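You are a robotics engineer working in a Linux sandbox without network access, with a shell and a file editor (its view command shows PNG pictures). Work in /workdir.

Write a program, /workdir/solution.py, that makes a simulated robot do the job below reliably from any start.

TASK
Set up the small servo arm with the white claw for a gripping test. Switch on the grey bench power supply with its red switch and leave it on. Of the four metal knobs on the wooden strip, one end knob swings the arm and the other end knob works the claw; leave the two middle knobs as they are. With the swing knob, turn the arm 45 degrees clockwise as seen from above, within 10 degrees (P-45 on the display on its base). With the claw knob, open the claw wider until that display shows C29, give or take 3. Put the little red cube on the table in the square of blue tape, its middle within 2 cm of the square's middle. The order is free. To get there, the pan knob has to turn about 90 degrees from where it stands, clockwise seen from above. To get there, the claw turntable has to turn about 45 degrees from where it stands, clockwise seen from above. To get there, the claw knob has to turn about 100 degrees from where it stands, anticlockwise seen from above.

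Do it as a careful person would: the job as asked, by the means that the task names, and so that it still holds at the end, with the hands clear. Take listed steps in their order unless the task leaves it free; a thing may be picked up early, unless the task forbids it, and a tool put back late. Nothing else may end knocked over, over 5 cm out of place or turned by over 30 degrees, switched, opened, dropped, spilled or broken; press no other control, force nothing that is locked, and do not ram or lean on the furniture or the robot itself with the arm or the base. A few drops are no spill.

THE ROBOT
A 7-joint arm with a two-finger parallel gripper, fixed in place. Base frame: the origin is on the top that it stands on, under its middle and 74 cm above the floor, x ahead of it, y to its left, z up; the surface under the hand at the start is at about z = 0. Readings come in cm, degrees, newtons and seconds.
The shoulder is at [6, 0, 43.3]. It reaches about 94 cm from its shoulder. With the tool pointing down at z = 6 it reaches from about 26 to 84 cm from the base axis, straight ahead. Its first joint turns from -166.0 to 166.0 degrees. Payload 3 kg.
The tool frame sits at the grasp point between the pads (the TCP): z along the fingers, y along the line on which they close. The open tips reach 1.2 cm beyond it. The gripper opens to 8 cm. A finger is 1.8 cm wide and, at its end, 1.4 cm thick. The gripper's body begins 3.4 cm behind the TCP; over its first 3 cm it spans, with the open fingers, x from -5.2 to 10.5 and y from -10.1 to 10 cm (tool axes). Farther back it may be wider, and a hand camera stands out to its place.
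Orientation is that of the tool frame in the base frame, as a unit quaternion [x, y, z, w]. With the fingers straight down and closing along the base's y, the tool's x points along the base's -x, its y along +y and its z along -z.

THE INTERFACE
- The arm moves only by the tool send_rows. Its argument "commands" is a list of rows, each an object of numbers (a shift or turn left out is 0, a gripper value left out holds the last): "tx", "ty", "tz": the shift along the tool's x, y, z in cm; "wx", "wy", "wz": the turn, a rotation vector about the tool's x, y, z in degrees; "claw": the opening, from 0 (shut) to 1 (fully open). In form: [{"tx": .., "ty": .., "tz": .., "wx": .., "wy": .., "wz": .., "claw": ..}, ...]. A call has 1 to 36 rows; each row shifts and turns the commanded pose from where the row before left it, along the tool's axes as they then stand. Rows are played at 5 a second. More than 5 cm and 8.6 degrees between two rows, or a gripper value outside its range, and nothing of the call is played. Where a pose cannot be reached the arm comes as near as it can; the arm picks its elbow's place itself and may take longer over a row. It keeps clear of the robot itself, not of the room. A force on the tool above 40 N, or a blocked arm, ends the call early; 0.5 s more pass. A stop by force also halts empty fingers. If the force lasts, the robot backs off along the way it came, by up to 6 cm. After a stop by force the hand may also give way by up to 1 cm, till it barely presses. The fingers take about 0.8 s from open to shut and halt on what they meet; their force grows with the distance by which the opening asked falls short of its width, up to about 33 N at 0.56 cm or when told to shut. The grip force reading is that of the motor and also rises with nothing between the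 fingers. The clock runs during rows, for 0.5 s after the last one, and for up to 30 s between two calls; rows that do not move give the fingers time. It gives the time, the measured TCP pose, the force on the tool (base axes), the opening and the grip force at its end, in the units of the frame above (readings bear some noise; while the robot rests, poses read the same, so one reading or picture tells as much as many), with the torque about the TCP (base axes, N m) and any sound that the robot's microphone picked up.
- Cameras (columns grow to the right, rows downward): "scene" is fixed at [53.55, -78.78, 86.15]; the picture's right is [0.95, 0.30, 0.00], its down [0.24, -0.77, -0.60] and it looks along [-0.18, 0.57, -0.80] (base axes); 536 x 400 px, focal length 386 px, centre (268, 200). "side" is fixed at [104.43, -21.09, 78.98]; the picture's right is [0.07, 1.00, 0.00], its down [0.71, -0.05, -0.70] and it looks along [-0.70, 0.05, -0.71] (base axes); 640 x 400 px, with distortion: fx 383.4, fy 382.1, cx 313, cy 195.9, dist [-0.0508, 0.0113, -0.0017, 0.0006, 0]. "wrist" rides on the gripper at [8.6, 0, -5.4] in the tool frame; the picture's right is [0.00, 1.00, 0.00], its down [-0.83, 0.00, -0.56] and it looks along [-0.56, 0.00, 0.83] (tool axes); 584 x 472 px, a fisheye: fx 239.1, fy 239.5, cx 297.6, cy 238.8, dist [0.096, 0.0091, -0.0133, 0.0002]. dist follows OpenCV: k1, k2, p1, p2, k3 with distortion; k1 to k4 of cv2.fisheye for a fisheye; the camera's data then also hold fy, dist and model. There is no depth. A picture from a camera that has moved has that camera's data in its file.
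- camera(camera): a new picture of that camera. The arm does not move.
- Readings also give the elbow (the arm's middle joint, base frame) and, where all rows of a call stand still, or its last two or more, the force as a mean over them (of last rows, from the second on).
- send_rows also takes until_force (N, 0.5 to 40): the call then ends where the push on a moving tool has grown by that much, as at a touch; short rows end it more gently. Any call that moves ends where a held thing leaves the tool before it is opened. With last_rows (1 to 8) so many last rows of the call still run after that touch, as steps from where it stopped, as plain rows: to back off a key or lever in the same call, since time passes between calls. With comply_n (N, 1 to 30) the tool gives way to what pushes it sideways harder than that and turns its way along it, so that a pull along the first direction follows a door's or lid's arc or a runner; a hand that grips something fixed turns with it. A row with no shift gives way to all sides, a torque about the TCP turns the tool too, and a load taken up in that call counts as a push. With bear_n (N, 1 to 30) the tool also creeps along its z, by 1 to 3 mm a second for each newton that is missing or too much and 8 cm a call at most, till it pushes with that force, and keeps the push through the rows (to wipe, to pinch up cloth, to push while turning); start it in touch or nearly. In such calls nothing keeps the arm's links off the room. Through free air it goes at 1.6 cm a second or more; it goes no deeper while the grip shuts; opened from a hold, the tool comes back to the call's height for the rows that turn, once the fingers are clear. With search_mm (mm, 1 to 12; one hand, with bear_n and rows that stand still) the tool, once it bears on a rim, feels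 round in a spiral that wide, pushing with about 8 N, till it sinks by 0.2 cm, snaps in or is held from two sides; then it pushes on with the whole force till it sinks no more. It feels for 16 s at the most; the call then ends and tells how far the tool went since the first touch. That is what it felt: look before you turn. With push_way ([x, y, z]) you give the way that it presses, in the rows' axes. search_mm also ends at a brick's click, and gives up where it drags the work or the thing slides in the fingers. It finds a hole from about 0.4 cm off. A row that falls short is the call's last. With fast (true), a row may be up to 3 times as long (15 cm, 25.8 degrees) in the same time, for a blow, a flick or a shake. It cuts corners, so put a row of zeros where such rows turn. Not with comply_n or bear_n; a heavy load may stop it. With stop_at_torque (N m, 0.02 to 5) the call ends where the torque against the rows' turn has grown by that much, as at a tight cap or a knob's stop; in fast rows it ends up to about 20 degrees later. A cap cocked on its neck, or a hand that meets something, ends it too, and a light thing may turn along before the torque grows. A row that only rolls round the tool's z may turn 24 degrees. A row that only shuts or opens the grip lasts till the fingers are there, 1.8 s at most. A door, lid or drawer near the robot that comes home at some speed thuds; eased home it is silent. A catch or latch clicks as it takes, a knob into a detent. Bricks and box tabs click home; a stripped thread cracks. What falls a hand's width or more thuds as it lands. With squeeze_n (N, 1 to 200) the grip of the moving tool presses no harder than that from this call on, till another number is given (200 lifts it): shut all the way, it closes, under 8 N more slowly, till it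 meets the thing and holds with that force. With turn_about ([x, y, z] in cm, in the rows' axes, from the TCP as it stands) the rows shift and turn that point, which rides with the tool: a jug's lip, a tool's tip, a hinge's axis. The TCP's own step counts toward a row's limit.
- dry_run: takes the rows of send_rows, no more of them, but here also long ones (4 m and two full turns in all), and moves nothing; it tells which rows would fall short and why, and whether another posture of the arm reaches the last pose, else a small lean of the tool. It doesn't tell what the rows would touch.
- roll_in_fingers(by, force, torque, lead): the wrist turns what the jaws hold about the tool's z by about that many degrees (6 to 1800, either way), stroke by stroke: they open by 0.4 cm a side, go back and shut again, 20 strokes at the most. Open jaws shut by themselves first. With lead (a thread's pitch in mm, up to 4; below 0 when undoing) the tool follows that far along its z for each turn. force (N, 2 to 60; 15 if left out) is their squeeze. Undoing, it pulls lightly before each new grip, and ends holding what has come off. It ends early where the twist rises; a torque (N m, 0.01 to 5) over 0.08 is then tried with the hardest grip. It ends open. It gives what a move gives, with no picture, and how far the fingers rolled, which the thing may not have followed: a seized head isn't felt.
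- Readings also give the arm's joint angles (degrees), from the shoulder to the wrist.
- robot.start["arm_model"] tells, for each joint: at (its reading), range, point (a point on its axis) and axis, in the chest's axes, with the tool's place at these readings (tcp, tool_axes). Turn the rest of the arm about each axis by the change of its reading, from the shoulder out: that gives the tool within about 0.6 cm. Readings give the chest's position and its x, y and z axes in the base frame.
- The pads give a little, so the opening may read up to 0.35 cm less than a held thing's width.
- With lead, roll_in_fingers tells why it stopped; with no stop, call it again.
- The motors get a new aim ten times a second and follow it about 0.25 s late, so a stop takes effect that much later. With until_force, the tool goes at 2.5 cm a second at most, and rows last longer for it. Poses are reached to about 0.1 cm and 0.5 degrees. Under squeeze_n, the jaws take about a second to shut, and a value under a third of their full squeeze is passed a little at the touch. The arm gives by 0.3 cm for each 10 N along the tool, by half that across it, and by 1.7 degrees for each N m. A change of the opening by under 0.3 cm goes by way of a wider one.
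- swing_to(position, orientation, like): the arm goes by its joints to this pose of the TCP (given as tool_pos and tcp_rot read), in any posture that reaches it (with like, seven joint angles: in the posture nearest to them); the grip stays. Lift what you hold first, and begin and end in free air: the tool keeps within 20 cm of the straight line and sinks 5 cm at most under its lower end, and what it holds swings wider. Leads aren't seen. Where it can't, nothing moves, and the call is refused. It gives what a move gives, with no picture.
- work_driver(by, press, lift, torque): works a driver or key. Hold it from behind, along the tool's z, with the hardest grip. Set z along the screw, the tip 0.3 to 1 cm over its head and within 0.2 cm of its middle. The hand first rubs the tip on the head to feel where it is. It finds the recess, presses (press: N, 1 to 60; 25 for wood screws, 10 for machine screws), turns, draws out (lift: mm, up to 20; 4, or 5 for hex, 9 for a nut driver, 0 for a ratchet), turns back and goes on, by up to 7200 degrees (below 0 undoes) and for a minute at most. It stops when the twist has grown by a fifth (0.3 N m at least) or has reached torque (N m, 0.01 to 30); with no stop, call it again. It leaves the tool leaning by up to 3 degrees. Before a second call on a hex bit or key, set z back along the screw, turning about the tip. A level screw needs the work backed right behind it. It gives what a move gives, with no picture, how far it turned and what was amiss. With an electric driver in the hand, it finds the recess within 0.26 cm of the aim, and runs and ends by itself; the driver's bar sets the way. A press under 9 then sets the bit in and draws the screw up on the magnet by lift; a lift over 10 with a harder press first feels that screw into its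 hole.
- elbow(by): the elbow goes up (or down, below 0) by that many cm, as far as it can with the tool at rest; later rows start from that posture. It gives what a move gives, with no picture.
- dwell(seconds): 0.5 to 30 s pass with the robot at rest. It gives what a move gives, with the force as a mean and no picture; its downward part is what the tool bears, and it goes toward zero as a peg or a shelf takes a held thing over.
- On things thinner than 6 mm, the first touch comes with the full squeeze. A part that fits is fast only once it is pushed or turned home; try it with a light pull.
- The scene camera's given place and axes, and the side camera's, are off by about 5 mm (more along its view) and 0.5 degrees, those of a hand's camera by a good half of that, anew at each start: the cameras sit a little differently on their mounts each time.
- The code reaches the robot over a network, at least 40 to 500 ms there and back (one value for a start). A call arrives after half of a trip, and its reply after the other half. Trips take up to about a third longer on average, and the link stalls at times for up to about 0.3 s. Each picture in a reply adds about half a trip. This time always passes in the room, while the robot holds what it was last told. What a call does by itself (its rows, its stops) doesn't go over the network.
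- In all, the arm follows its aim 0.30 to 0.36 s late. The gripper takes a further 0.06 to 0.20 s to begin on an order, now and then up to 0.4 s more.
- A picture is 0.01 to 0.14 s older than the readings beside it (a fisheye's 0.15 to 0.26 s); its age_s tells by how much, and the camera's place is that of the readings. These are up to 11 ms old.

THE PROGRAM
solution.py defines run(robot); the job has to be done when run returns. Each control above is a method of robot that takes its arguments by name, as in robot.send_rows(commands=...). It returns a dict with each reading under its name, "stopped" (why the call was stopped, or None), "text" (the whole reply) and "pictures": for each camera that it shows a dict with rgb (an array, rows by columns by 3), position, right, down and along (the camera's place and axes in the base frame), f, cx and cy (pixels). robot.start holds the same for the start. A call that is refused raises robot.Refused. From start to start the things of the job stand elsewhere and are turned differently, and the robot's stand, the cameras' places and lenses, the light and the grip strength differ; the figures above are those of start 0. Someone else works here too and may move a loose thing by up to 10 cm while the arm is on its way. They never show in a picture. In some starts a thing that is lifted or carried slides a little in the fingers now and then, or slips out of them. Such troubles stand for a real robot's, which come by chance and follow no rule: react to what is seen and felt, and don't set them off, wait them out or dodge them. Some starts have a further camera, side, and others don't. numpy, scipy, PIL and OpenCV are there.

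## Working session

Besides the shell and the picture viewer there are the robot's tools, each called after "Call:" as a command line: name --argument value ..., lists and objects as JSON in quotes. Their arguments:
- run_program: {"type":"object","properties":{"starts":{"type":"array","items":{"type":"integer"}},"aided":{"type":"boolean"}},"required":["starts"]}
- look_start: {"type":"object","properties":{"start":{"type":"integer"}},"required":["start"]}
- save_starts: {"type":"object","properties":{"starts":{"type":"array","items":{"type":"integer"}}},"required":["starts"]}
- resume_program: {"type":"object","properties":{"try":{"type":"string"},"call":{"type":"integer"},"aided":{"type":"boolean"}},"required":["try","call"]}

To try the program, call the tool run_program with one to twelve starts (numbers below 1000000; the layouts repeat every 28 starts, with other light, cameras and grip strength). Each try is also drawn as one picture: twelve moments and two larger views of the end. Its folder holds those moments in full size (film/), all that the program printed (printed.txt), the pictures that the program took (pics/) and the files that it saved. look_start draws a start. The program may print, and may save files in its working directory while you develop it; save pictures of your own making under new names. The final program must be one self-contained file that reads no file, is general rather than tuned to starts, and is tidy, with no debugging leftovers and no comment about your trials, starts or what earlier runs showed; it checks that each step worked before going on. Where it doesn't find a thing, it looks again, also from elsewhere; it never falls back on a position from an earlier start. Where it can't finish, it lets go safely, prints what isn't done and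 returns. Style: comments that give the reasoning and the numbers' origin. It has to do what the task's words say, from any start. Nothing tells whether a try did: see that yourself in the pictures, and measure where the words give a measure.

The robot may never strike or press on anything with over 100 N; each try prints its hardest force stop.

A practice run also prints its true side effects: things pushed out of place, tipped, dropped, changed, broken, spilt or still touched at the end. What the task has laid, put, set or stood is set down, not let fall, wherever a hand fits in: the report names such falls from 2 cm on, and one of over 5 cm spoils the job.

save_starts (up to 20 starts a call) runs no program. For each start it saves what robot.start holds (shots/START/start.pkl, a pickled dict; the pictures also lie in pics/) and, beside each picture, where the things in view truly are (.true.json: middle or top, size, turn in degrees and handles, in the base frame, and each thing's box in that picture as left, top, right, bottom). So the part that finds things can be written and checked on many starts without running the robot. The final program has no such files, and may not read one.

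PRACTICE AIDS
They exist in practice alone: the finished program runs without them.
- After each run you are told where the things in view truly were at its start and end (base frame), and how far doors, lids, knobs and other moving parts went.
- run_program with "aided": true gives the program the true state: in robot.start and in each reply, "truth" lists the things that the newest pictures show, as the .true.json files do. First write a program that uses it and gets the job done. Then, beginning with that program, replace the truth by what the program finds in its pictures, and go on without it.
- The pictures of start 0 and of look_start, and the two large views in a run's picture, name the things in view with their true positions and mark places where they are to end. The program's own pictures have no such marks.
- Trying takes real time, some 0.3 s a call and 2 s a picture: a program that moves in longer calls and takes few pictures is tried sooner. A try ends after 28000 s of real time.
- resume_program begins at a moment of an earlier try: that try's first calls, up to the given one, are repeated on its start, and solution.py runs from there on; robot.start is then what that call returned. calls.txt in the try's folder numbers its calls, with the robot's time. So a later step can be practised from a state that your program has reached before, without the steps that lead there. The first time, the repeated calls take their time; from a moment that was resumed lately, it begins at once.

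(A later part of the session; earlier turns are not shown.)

```bash
cd /workdir; ls; cat src/a_head.py; cat src/b_view.py
```

```text
ek.py
explib.py
geo.py
kin.py
mont.py
pics
runs
shots
solution.py
src
start0
t1.py
t2.py
t3.py
t4.py
t5.py
t6.py
t7.py
tab.py
v
"""Set up the servo arm with the white claw for a gripping test.

The supply is switched on first, because the rig only follows its knobs, and only shows its
angles, under power. The end knobs are then turned until the rig's display shows the wanted
values, and the cube is put into the taped square once the claw no longer hangs over it.

Every thing is found by laying a small model of its shape and colours over the pictures: roughly
from afar, then exactly from close by with the hand camera. Units are cm, degrees and newtons.
A "pose" is (x, y, heading) on the table. Sizes were measured on the things themselves.
"""
import itertools
from collections import namedtuple

import cv2
import numpy as np
from scipy.ndimage import map_coordinates, maximum_filter
from scipy.spatial.transform import Rotation

# The task's figures. It allows 10 degrees, 3 counts and 2 cm; about a third of that is accepted.
WANTED = {"P": -45, "C": 29}
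CLOSE_ENOUGH = {"P": 3, "C": 1}
CUBE_CLOSE_ENOUGH = 0.6
# Degrees of knob, anticlockwise from above, per count: 90 for P 0 to -45, 100 for C 17.5 to 29.
KNOB_PER_COUNT = {"P": 2.0, "C": 8.7}


class Unfinished(Exception):
    """A step that could not be done."""


# ---------------------------------------------------------------------------------- geometry

def placed(poses, points):
    """Points given in a thing's own frame, in the base frame, for one pose or many."""
    poses = np.asarray(poses, float)
    points = np.asarray(points, float)
    if points.ndim > 1:
        poses = poses[..., None, :]
    cos, sin = np.cos(np.radians(poses[..., 2])), np.sin(np.radians(poses[..., 2]))
    x, y, z = np.moveaxis(points, -1, 0)
    return np.stack([poses[..., 0] + cos * x - sin * y,
                     poses[..., 1] + sin * x + cos * y, z + 0 * cos], -1)


def own_frame(pose, points):
    """Base frame points in the frame of a thing at this pose."""
    return placed((0, 0, -pose[2]), np.asarray(points, float) - (pose[0], pose[1], 0))


def grid(*axes):
    """All combinations of the given values, one to a row."""
    return np.stack(np.meshgrid(*axes, indexing="ij"), -1).reshape(-1, len(axes)).astype(float)


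def outline(left, right, front, back, z, count=7):
    """Points along the four sides of a level rectangle."""
    xs, ys = (np.linspace(a, b, count + 2)[1:-1] for a, b in ((left, right), (front, back)))
    return np.vstack([grid(xs, [front, back], [z]), grid([left, right], ys, [z])])


def circle(x, y, z, radius, count=12):
    turn = np.linspace(0, 2 * np.pi, count, endpoint=False)
    return np.c_[x + radius * np.cos(turn), y + radius * np.sin(turn), np.full(count, z)]


def wrapped(angle, period=360):
    return (angle + period / 2) % period - period / 2


def apart(a, b):
    """Distance on the table between two points or poses."""
    return float(np.hypot(a[0] - b[0], a[1] - b[1]))


def bearing(start, end):
    return float(np.degrees(np.arctan2(end[1] - start[1], end[0] - start[0])))


def hand_turned(facing, lean=0.0):
    """Fingers down, the camera's side toward the heading `facing`; lean raises that side."""
    return Rotation.from_euler("ZY", [facing - 180, 180 + lean], degrees=True)


Box = namedtuple("Box", "pose low high")


def gap(boxes, points):
    """Distance from each point to the nearest of the boxes, below zero inside one."""
    gaps = []
    for box in boxes:
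        inside = own_frame(box.pose, points)
        over = np.maximum(np.subtract(box.low, inside), inside - box.high)
        gaps.append(np.linalg.norm(np.maximum(over, 0), axis=-1) + np.minimum(over.max(-1), 0))
    return np.min(gaps, axis=0)


def climb(score, start, steps, rounds=5):
    """The best value of three parameters, by ever finer grids; score rates many at once."""
    best, offsets = np.array(start, float), grid(*[range(-2, 3)] * 3) * steps
    for _ in range(rounds):
        scores = score(best + offsets)
        # The tiny pull to the middle keeps a flat top from making the answer wander.
        index = np.argmax(scores - 1e-7 * np.abs(offsets / steps).sum(1))
        best, offsets = best + offsets[index], offsets / 2
    return best, float(scores[index])


# ---------------------------------------------------------------------------------- pictures

# The hand camera's place and axes (right, down, along) in the tool frame, from the robot's data.
CAMERA_PLACE = np.array([8.62, 0.0, -5.48])
CAMERA_AXES = np.array([[0, 1, 0], [-0.827, 0, -0.5625], [-0.5625, 0, 0.827]]).T


def ramp(values, zero, one):
    return np.clip((values - zero) / (one - zero), 0, 1)


def colour_maps(rgb):
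    """How much each pixel looks like each material, from 0 to 1.

    Colours are log ratios to the bare table, which is the commonest bright neutral colour in any
    picture; that takes out exposure and colour cast. On this scale (red over green, green over
    blue) the red plastic is (1.0, 0.1), the wood (0.13, 0.24), the wall (0.05, 0.1), the tape
    (-0.33, -0.25) and the displays' light (-0.5, -0.05). Shadows are no darker than -0.6.
    """
    pixels = rgb.reshape(-1, 3)[::7].astype(float)
    peak = pixels.max(1)
    bright = pixels[(peak >= np.percentile(peak, 45)) & (peak < 253)]
    if len(bright) < 100:
        bright = pixels
    spread = np.ptp(bright, axis=1) / (bright.max(1) + 1)
    table = np.median(bright[spread <= np.percentile(spread, 60)], axis=0)
    smooth = cv2.GaussianBlur(rgb.astype(np.float32), (0, 0), 0.7)
    red, light, blue = np.moveaxis(np.log((smooth + 10) / (table + 10)), -1, 0)
    warm, yellow = red - light, light - blue
    return {
        "light": light,
        "green": rgb[..., 1] / table[1],
        "dark": ramp(light, -0.6, -1.3),
        "red": ramp(warm - yellow, 0.25, 0.75),
        "wood": ramp(yellow, 0.08, 0.2) * ramp(warm, 0.45, 0.3) * ramp(light, -0.95, -0.65),
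        "tape": ramp(-warm, 0.05, 0.25) * ramp(-yellow, 0.08, 0.18) * ramp(light, -1.3, -1.0),
        "glow": ramp(-warm, 0.05, 0.3) * ramp(yellow, -0.25, -0.15) * ramp(light, -1.4, -0.6),
        "clutter": ramp(light, -0.55, -0.8),
    }


class View:
    """One picture with its camera. mount_error is the hand camera's, in the tool frame."""

    def __init__(self, picture, mount_error=None):
        self.picture = picture
        self.eye = np.array(picture["position"], float)
        self.axes = np.array([picture[name] for name in ("right", "down", "along")], float).T
        self.maps = colour_maps(picture["rgb"])
        self.on_hand = mount_error is not None
        self.tool_axes = self.axes @ CAMERA_AXES.T
        if self.on_hand:
            self.eye += self.tool_axes @ mount_error

    def project(self, points):
        """Column and row of each point, and whether the picture covers it."""
        camera = self.picture
        x, y, z = np.moveaxis((points - self.eye) @ self.axes, -1, 0)
        k = np.r_[camera.get("dist", []), np.zeros(5)]
        off_axis = np.arctan2(np.hypot(x, y), z)
        if camera.get("model") == "fisheye":
            bent = off_axis * np.polyval([k[3], k[2], k[1], k[0], 1], off_axis ** 2)
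            scale = bent / np.maximum(np.hypot(x, y), 1e-9)
            u, v = x * scale, y * scale
        else:
            x, y = x / np.maximum(z, 1), y / np.maximum(z, 1)
            r2 = np.minimum(x * x + y * y, 4)
            scale = np.polyval([k[4], k[1], k[0], 1], r2)
            u = x * scale + 2 * k[2] * x * y + k[3] * (r2 + 2 * x * x)
            v = y * scale + 2 * k[3] * x * y + k[2] * (r2 + 2 * y * y)
        column = camera["cx"] + camera["f"] * u
        row = camera["cy"] + camera.get("fy", camera["f"]) * v
        rows, columns = camera["rgb"].shape[:2]
        # The fisheye's image circle ends 62 degrees off its axis.
        covered = ((off_axis < np.radians(60)) & (column > 0) & (column < columns - 1)
                   & (row > 0) & (row < rows - 1))
        if self.on_hand:
            # The gripper's body hides all that lies over 68 degrees from the fingers' way.
            ray = (points - self.eye) @ self.tool_axes
            covered &= -ray[..., 0] < 2.5 * ray[..., 2]
        return column, row, covered

    def sample(self, name, points):
        """A colour map's values at these points (0 where not covered), and which are covered."""
        column, row, covered = self.project(points)
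        values = np.zeros(covered.shape)
        values[covered] = map_coordinates(self.maps[name], [row[covered], column[covered]], order=1)
        return values, covered

    def sees_past(self, boxes, points):
        """Whether the line of sight to each point is free of the boxes (under 14 cm high)."""
        way = self.eye - points
        steps = np.arange(0.5, 14, 0.7)[:, None, None] / way[:, 2:]
        return gap(boxes, points + steps * way).min(0) > 0


def find_mount_error(picture, opening):
    """How far the hand camera really sits from its given place, and how well that fits (to 1).

    It is off by up to 6 mm, as much as a knob is thick. The dark pads are in every picture at
    known places, so the camera is shifted until their four outer edges fall into place.
    """
    view = View(picture, np.zeros(3))
    inside, outside = [], []
    back = opening / 2 + 0.86
    for side, u in itertools.product((1, -1), np.linspace(0.15, 0.85, 6)):
        for point, outward in (((0.89, back + 0.02 - 0.5 * u, 0.78), (0, 0, 0.1)),
                               ((0.89, back - 0.02 + 0.04 * u, 1.38 * u - 0.6), (0, 0.07, 0)),
                               ((0.89 - 1.86 * u, back - 0.02, -0.6), (0, 0.07, 0)),
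                               ((-0.97, back - 0.02 - 0.5 * u, -0.6), (-0.14, 0, 0))):
            inside.append(np.subtract(point, outward) * (1, side, 1))
            outside.append(np.add(point, outward) * (1, side, 1))

    def contrast(errors):
        dark, light = (view.sample("light", view.eye + (np.array(points) - CAMERA_PLACE
                                                        - errors[:, None]) @ view.tool_axes.T)[0]
                       for points in (inside, outside))
        return np.tanh((light - dark) / 0.6).mean(1)

    errors = grid(*[np.arange(-1, 1.01, 0.1)] * 3)
    return climb(contrast, errors[np.argmax(contrast(errors))], 0.04, rounds=3)
```

```bash
cd /workdir; cat src/c_things.py; cat kin.py; cat explib.py; cat t7.py; cat geo.py; cat mont.py; cat t5.py; cat tab.py
```

```text
# ---------------------------------------------------------------------------------- the things

class Thing:
    """A thing's look, as groups of points in its own frame: (colour map, weight, points).

    The weights are such that a perfect match scores 1 and bare table 0. The search starts from
    blobs of the `mark` colour, about `size` wide at `height`, which may be any of the `anchors`.
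    A match counts from `enough` on.
    """

    def __init__(self, name, mark, size, height, groups, enough, period=360, anchors=(0,)):
        self.name, self.mark, self.size, self.height = name, mark, size, height
        self.groups = [(colour, weight, np.vstack(points)) for colour, weight, *points in groups]
        self.enough, self.period, self.anchors = enough, period, anchors

    def score(self, view, poses):
        total, in_view = 0.0, True
        for colour, weight, points in self.groups:
            values, covered = view.sample(colour, placed(poses, points))
            total = total + weight * values.sum(-1) / np.maximum(covered.sum(-1), 1)
            in_view = in_view & (covered.mean(-1) > 0.35)
        return np.where(in_view, total, -1)

    def fit(self, view, pose):
        """The best pose near the given one, and its score."""
        turn = 4 if self.period == 360 else 10
        return climb(lambda poses: self.score(view, poses), pose, (0.3, 0.3, turn))

    def search(self, view, middle, radius):
        """All matches within `radius` of `middle` as (score, pose), the best first."""
        step = 0.4
        across = np.arange(-radius - 5, radius + 5, step)
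        ground = grid(middle[0] + across, middle[1] + across, [self.height])
        marks = view.sample(self.mark, ground)[0].reshape(len(across), -1).astype(np.float32)
        blur = self.size / step / 2.5
        blobs = cv2.GaussianBlur(marks, (0, 0), blur) - cv2.GaussianBlur(marks, (0, 0), 2.5 * blur)
        peaks = np.flatnonzero((blobs == maximum_filter(blobs, 5)) & (blobs > 0.03))
        starts = []
        for x, y, _ in ground[peaks[np.argsort(-blobs.flat[peaks])][:60]]:
            heading, anchor = grid(np.arange(0, self.period, 6), self.anchors).T
            poses = np.c_[x - anchor * np.cos(np.radians(heading)),
                          y - anchor * np.sin(np.radians(heading)), heading]
            scores = self.score(view, poses)
            starts.append((scores.max(), poses[np.argmax(scores)]))
        matches = []
        for _, pose in sorted(starts, key=lambda start: -start[0])[:6]:
            # Long things look much the same from their other end, so both ways round are fitted.
            ways = [pose, pose + (0, 0, 180)] if self.period == 360 else [pose]
            pose, score = max((self.fit(view, way) for way in ways), key=lambda fit: fit[1])
            if score >= self.enough and apart(pose, middle) < radius:
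                matches.append((score, pose))
        return sorted(matches, key=lambda match: -match[0])


# The supply: origin in the rocker's middle, y toward its ON end and the back of the bench. The
# panel is 7.8 high, with the black display in front and the voltage dial to the right.
PANEL = 7.8
SUPPLY_DISPLAY = grid(np.linspace(0.2, 8.2, 41), np.linspace(-7.4, -6.2, 7), [PANEL])
SUPPLY = Thing("power supply", "red", 1.8, 8.3, [
    ("red", 0.3, grid([-0.5, 0, 0.5], [-0.5, 0, 0.5], [8.4])),
    ("red", -0.6, circle(0, 0, PANEL, 2.6)),
    ("dark", 0.5, outline(-0.75, 9.1, -8.45, -5.2, PANEL)),
    ("dark", 0.2, circle(6.7, -0.7, PANEL, 1.4)),
    ("dark", -0.5, outline(-1.15, 9.5, -8.85, -4.8, PANEL)),
    ("dark", -0.5, grid([-2, 2, 3], [-3.8, -2, 0, 2], [PANEL]), grid([10.3], [-7, -5], [PANEL])),
], enough=0.55)

# The rig's lit display: origin in its middle, x along the text. The arm's axis is behind it.
DISPLAY_TOP = 1.4
RIG_AXIS = np.array([0, 4.05, 0])
DISPLAY = Thing("rig's display", "glow", 3.0, DISPLAY_TOP, [
    ("glow", 1.0, grid(np.linspace(-3, 3, 25), [-0.2, 0, 0.2], [DISPLAY_TOP])),
    ("dark", 0.5, outline(-3.55, 3.55, -0.7, 0.7, DISPLAY_TOP)),
    ("dark", 0.15, grid([-1.5, 0, 1.5], [3.5, 4.5], [3])),
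    ("glow", -1.5, outline(-3.55, 3.55, -0.7, 0.7, DISPLAY_TOP)),
    ("dark", -0.5, grid(np.linspace(-4, 4, 5), [-3, -4.5], [0]), grid([-5, 5], [-1], [0.3])),
], enough=0.6)

# The strip: origin between the middle knobs, y toward the solder tags and their wires. It is
# 1.84 wide and 0.7 high, on two cross sticks; the knobs' bodies are 1.7 wide and 1.8 high.
KNOBS_ALONG = np.array([-4.8, -1.6, 1.6, 4.8])
BETWEEN_KNOBS = (np.array([-3.2, 0, 3.2])[:, None] + [-0.4, 0, 0.4]).ravel()
STRIP = Thing("knob strip", "wood", 1.6, 0.7, [
    ("wood", 0.75, grid(BETWEEN_KNOBS, [-0.75, 0, 0.75], [0.7])),
    ("wood", 0.25, [(-6.3, 0, 0.7), (-6.05, -1.4, 0.55), (6.1, -1.4, 0.55), (5.85, -2.1, 0.55),
                    (7.1, 1.6, 0.55), (7.3, 2.3, 0.55)]),
    ("wood", -0.6, *[circle(x, 0, z, 0.72, 8) for x in KNOBS_ALONG for z in (1.1, 1.7)]),
    ("wood", -0.4, grid(np.linspace(-4.8, 4.8, 13), [-1.15], [0.6]),
     grid(BETWEEN_KNOBS, [1.15], [0.7]), [(-6.9, 0, 0.7), (7.4, -0.5, 0.55)]),
    ("wood", -0.6, grid(np.linspace(-4, 4, 5), [-2, -3], [0]), grid([-8, 8.5], [-1.5, 0], [0])),
    ("dark", 0.1, grid(KNOBS_ALONG, [1.05], [1.5])),
], enough=0.45, anchors=(-3.2, 0, 3.2))

# The tape runs from 1.4 to 1.95 off the square's middle.
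SQUARE = Thing("taped square", "tape", 3.8, 0.0, [
    ("tape", 1.0, outline(-1.58, 1.58, -1.58, 1.58, 0), outline(-1.78, 1.78, -1.78, 1.78, 0)),
    ("tape", -0.7, outline(-1.15, 1.15, -1.15, 1.15, 0)),
    ("tape", -0.7, outline(-2.25, 2.25, -2.25, 2.25, 0)),
], enough=0.45, period=90)

# The cube is 1.6 wide. Points just inside its edges are red from wherever it is seen; the ring
# round it tells it from the red lead and the pliers' handles.
CUBE_EDGES = grid(*[[-0.72, -0.36, 0, 0.36, 0.72]] * 3)
CUBE_EDGES = CUBE_EDGES[(np.abs(CUBE_EDGES) > 0.7).sum(1) >= 2] + (0, 0, 0.8)
CUBE = Thing("red cube", "red", 1.8, 0.8, [
    ("red", 1.0, CUBE_EDGES),
    ("red", -3.0, circle(0, 0, 0.8, 2.9, 36)),
], enough=0.5, period=90)

class Chain:
    def __init__(s,start):
        m=start['arm_model']; o=np.array(start['chest position']); 
        s.q0=np.array(m['at']); s.rng=np.array(m['range']); s.pts=np.array(m['point'])+o; s.ax=np.array(m['axis']); s.ax/=np.linalg.norm(s.ax,axis=1,keepdims=True)
        s.tcp=np.array(m['tcp'])+o; s.R0=Rot.from_matrix(np.array(m['tool_axes']).T)
    def fk(s,q):
        Rs=Rot.from_rotvec(s.ax*np.radians(q-s.q0)[:,None]).as_matrix()
        R=np.eye(3); t=np.zeros(3); P=[];A=[]
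        for i in range(7):
            P.append(R@s.pts[i]+t); A.append(R@s.ax[i])
            t=t+R@(s.pts[i]-Rs[i]@s.pts[i]); R=R@Rs[i]
        return R@s.tcp+t, Rot.from_matrix(R)*s.R0, np.array(P), np.array(A)
    def jac(s,q,p,R):
        pp,RR,P,A=s.fk(q)
        J=np.r_[np.cross(A,pp-P).T/30,A.T]
        e=np.r_[(p-pp)/30,(R*RR.inv()).as_rotvec()]
        return J,e
    def ik(s,p,R,q):
        q=np.array(q,float)
        for it in range(60):
            J,e=s.jac(q,p,R)
            if np.linalg.norm(e)<1e-3: return q
            d=np.degrees(J.T@np.linalg.solve(J@J.T+1e-3*np.eye(6),e))
            q=np.clip(q+d*min(1,15/np.abs(d).max()),s.rng[:,0]+2,s.rng[:,1]-2)
        return None
    def family(s,p,R,q,n=25):
        q=s.ik(p,R,q)
        if q is None: return []
        out=[q]
        for sg in (1,-1):
            c=q;prev=None
            for i in range(n):
                v=np.linalg.svd(s.jac(c,p,R)[0])[2][-1]
                v=v*(sg*np.sign(v[2]) if prev is None else np.sign(v@prev)); prev=v
                c=s.ik(p,R,c+8*v)
                if c is None: break
                out=out+[c] if sg>0 else [c]+out
        return out
    def balls(s,q):
        p,R,P,A=s.fk(q); B=[]
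        def seg(a,b,r,n=6):
            for t in np.linspace(0,1,n): B.append([*(a+(b-a)*t),r])
        seg(P[1],P[2],7); seg(P[3]-A[3]*5,P[3]+A[3]*5,6,3)
        top=P[4]-A[4]*38.4
        seg(P[3],top+A[4]*10,6.5,3); seg(top+A[4]*10,P[4],6,8); seg(P[4]-A[4]*18-A[5]*6,P[4]-A[5]*8,5,5)
        z=R.apply([0,0,1]); seg(p-z*10,p-z*25.5,5,5)
        y=R.apply([0,1,0]); seg(p-z*7-y*7.5,p-z*7+y*7.5,3.6,5)
        return np.array(B)
def boxdist(B,lo,hi):
    d=np.maximum(np.maximum(np.array(lo)-B[:,:3],B[:,:3]-np.array(hi)),0)
    return (np.linalg.norm(d,axis=1)-B[:,3]).min()
import numpy as np, cv2, pickle, time
from scipy.spatial.transform import Rotation as Rot
np.set_printoptions(suppress=True)
DOWN=Rot.from_quat([0,1,0,0])
def down(yaw=0,pitch=0,roll=0):
    return Rot.from_euler('z',yaw,degrees=True)*DOWN*Rot.from_euler('y',pitch,degrees=True)*Rot.from_euler('x',roll,degrees=True)
class A:
    def __init__(s,robot):
        s.r=robot; s.now=robot.start; s.sync()
    def sync(s): s.cp,s.cr=s.pos,s.rot
    def swing(s,p,R,like):
        s.now=s.r.swing_to(position=list(map(float,p)),orientation=list(map(float,R.as_quat())),like=list(map(float,like))); s.cp,s.cr=np.array(p,float),R; s.show('swing')
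    def dwell(s,t=0.5):
        s.now=s.r.dwell(seconds=t); s.show('dwell')
    pos=property(lambda s:np.array(s.now['tool_pos']))
    rot=property(lambda s:Rot.from_quat(s.now['tcp_rot']))
    def show(s,tag):
        n=s.now
        print(tag,n['t'],n['tool_pos'],np.round((s.rot*DOWN.inv()).as_euler('zyx',degrees=True),2),n['joint angles'],n['ft_force'],n['ft_torque'],n['width'],n['grasp_force'],n['stopped'],n.get('sound'))
    def go(s,p,R=None,claw=None,step=4.0,**kw):
        p=np.array(p,float); R=s.cr if R is None else R
        p0,R0=s.cp,s.cr
        w=(R0.inv()*R).as_rotvec(degrees=True)
        n=int(max(1,np.ceil(np.linalg.norm(p-p0)/step),np.ceil(np.linalg.norm(w)/8)))
        rows=[];Rc=R0
        for i in range(n):
            t=Rc.inv().apply((p-p0)/n)
            row=dict(zip(['tx','ty','tz','wx','wy','wz'],map(float,[*t,*(w/n)])))
            if claw is not None: row['claw']=claw
            rows.append(row); Rc=Rc*Rot.from_rotvec(w/n,degrees=True)
        for i in range(0,n,36):
            s.now=s.r.send_rows(commands=rows[i:i+36],**kw)
        s.cp,s.cr=p,R
        if s.now['stopped']: s.sync()
        s.show('go %s'%np.round(p,2))
        return s.now
    def pic(s,name,cam='wrist'):
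        if cam=='wrist': s.dwell()
        r=s.r.camera(camera=cam)
        c=dict(r['pictures'][cam]); c['tool_pos']=s.now['tool_pos']; c['tcp_rot']=s.now['tcp_rot']; c['width']=s.now['width']
        pickle.dump(c,open(name+'.pkl','wb'))
        print('   ',{t['name']:t.get('now',(t.get('centre'),t.get('yaw'))) for t in r.get('truth',[]) if t['name'] in ('power switch','pan knob','claw knob','claw turntable','claw thumb','knob board','roll knob','tilt knob')})
        return r
import sys,time
exec(''.join(open(f'src/{n}.py').read() for n in ['a_head','b_view','c_things']))
from geo import start
from tab import truth
np.set_printoptions(suppress=True,precision=2,linewidth=220)
def truths(s):
    T=truth(s%28); q=T['taped square']; P=(q['top'][0],q['top'][1],q['yaw'])
    B=lambda x,y,a:np.r_[placed(P,(x-61.8,y+30.5,0))[:2],a+P[2]]
    return {'power supply':B(76.8,1.2,0),'knob strip':B(11.85,-39.68,38.3),'taped square':B(61.8,-30.5,0),"rig's display":B(46.5,-34.55,0),'red cube':np.r_[T['test cube']['centre'][:2],T['test cube']['yaw']]}
if __name__=='__main__':
  things=[globals()[n] for n in sys.argv[1:]]
  for th in things: th.enough=0.2
  for s in range(28):
    d=start(s); t0=time.time(); me,q=find_mount_error(d['pictures']['wrist'],d['width'])
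    V={k:View(p,me if k=='wrist' else None) for k,p in d['pictures'].items()}
    for th in things:
        out=''
        for k,v in V.items():
            M=th.search(v,(6,0),95); tr=truths(s)[th.name]
            good=[m for m in M if apart(m[1],tr)<3]; bad=[m for m in M if apart(m[1],tr)>=3]
            out+=f' | {k[:2]} '+(f'{good[0][0]:.2f} e{apart(good[0][1],tr):.1f} {wrapped(good[0][1][2]-tr[2],th.period):4.0f}' if good else '      -       ')+(f' F{bad[0][0]:.2f} {bad[0][1][:2].round()}' if bad else '').ljust(18)
        print(f'{s:2d}',th.name[:6],out,f'{time.time()-t0:.1f}s')
import numpy as np, cv2, json, pickle
def K(c): return np.array([[c['f'],0,c['cx']],[0,c.get('fy',c['f']),c['cy']],[0,0,1.]])
def Rc(c): return np.array([c['right'],c['down'],c['along']],float).T
def rays(c,px):
    px=np.asarray(px,float).reshape(-1,1,2)
    if c.get('model')=='fisheye': n=cv2.fisheye.undistortPoints(px,K(c),np.array(c['dist'],float))
    else: n=cv2.undistortPoints(px,K(c),np.array(c.get('dist',[0,0,0,0,0]),float))
    n=n.reshape(-1,2); d=np.c_[n,np.ones(len(n))]@Rc(c).T
    return d/np.linalg.norm(d,axis=1,keepdims=True)
def onz(c,px,z):
    d=rays(c,px); p=np.array(c['position'],float)
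    return p+d*((z-p[2])/d[:,2:3])
def proj(c,P):
    q=(np.asarray(P,float).reshape(-1,3)-np.array(c['position']))@Rc(c)
    if c.get('model')=='fisheye':
        r=np.hypot(q[:,0],q[:,1]); t=np.arctan2(r,q[:,2]); k=c['dist']
        td=t*(1+k[0]*t**2+k[1]*t**4+k[2]*t**6+k[3]*t**8)
        n=q[:,:2]*(td/np.maximum(r,1e-9))[:,None]
        return n*[c['f'],c['fy']]+[c['cx'],c['cy']]
    return cv2.projectPoints(q,np.zeros(3),np.zeros(3),K(c),np.array(c.get('dist',[0,0,0,0,0]),float))[0].reshape(-1,2)
def start(s): return pickle.load(open(f'shots/{s}/start.pkl','rb'))
def load(png):
    c=json.load(open(png[:-4]+'.json')); c['rgb']=cv2.imread(png)[:,:,::-1].copy(); return c
def ortho(c,centre,yaw,w,h,ppc,z):
    """bird's eye view: columns along yaw, rows along yaw-90"""
    a=np.radians(yaw); ex=np.array([np.cos(a),np.sin(a),0]); ey=np.array([np.sin(a),-np.cos(a),0])
    u,v=np.meshgrid((np.arange(int(w*ppc))+.5)/ppc-w/2,(np.arange(int(h*ppc))+.5)/ppc-h/2)
    P=np.array([centre[0],centre[1],z])+u[...,None]*ex+v[...,None]*ey
    m=proj(c,P).reshape(*u.shape,2).astype(np.float32)
    return cv2.remap(c['rgb'],m[...,0],m[...,1],cv2.INTER_CUBIC)
import sys, cv2, numpy as np
def mont(files, cols, out, scale=1.0, labels=None):
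    ims=[cv2.imread(f) if isinstance(f,str) else f for f in files]
    h=max(i.shape[0] for i in ims); w=max(i.shape[1] for i in ims)
    rows=(len(ims)+cols-1)//cols
    M=np.zeros((rows*h,cols*w,3),np.uint8)
    for k,i in enumerate(ims):
        i=i.copy()
        if i.ndim==2: i=cv2.cvtColor(i,cv2.COLOR_GRAY2BGR)
        if labels: cv2.putText(i,str(labels[k]),(4,18),0,0.6,(0,255,255),2)
        M[k//cols*h:k//cols*h+i.shape[0],k%cols*w:k%cols*w+i.shape[1]]=i
    if scale!=1: M=cv2.resize(M,None,fx=scale,fy=scale,interpolation=cv2.INTER_AREA if scale<1 else cv2.INTER_CUBIC)
    cv2.imwrite(out,M)
from t2 import *
M=np.array([AX['right'],AX['down'],AX['along']]).T
def cal(c,d=(-0.058,0.25,-0.416)):
    c=dict(c); T=Rc(c)@M.T; c['position']=np.array(c['position'])+T@np.array(d); return c
L=lambda n:cal(pickle.load(open(f'runs/{n}.pkl','rb')))
def grid(im,w,h,ppc,step=1):
    im=im[:,:,::-1].copy()
    for x in np.arange(-int(w/2),int(w/2)+1,step):
        for y in np.arange(-int(h/2),int(h/2)+1,step):
            cv2.circle(im,(int((x+w/2)*ppc),int((h/2-y)*ppc)),3 if x==0 or y==0 else 1,(255,0,0) if (x%5 or y%5) else (255,0,255),-1)
    return im
if __name__=='__main__':
    ims=[grid(ortho(L('003_start1/'+n),(11.85,-39.68),38.3,16,8,50,z),16,8,50) for z in (0.7,) for n in ['k2','k5','k3','k4']]
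    ims+=[grid(ortho(L('003_start1/'+n),(11.85,-39.68),38.3,16,8,50,z),16,8,50) for z in (4.1,) for n in ['k2','k5']]
    mont(ims,2,'v/a.png')
    ims=[grid(ortho(L('004_start1/'+n),(76.8,1.2),0,26,24,25,7.8),26,24,25) for n in ['p1','p5']]
    ims+=[grid(ortho(L('005_start1/'+n),(46.5,-34.3),0,13,6,50,1.4),13,6,50) for n in ['d2']]
    ims[2]=np.vstack([ims[2],grid(ortho(L('004_start1/d0'),(46.5,-34.3),0,13,6,50,1.4),13,6,50)])
    ims+=[grid(ortho(L('005_start1/r0'),(46.5+7.1,-30.5-7),-44.4,26,24,25,9.0),26,24,25)]
    mont(ims,2,'v/b.png')
import json,pickle,glob,numpy as np
def truth(s):
    T={}
    for f in sorted(glob.glob(f'shots/{s}/pics/*.true.json')):
        for t in json.load(open(f))['things']:
            T.setdefault(t['name'],t)
    return T
if __name__=='__main__':
    names=set()
    for s in range(28):
        T=truth(s); names|=set(T)
        d=pickle.load(open(f'shots/{s}/start.pkl','rb'))
        g=lambda n,k='centre': T[n].get(k) if n in T else None
        print(s,'tool',d['tool_pos'],d['tcp_rot'],'chest',d['chest position'],list(d['pictures']))
        print('   rig',g('servo claw rig'),g('servo claw rig','yaw'),'sq',g('taped square','top'),g('taped square','yaw'),'cube',g('test cube'),g('test cube','yaw'),'sw',g('power switch'),g('power switch','axis'),g('power switch','now'),'tt',g('claw turntable','now'),g('claw thumb','now'),g('claw boom','now'),g('claw wrist','now'))
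    print(names)
```

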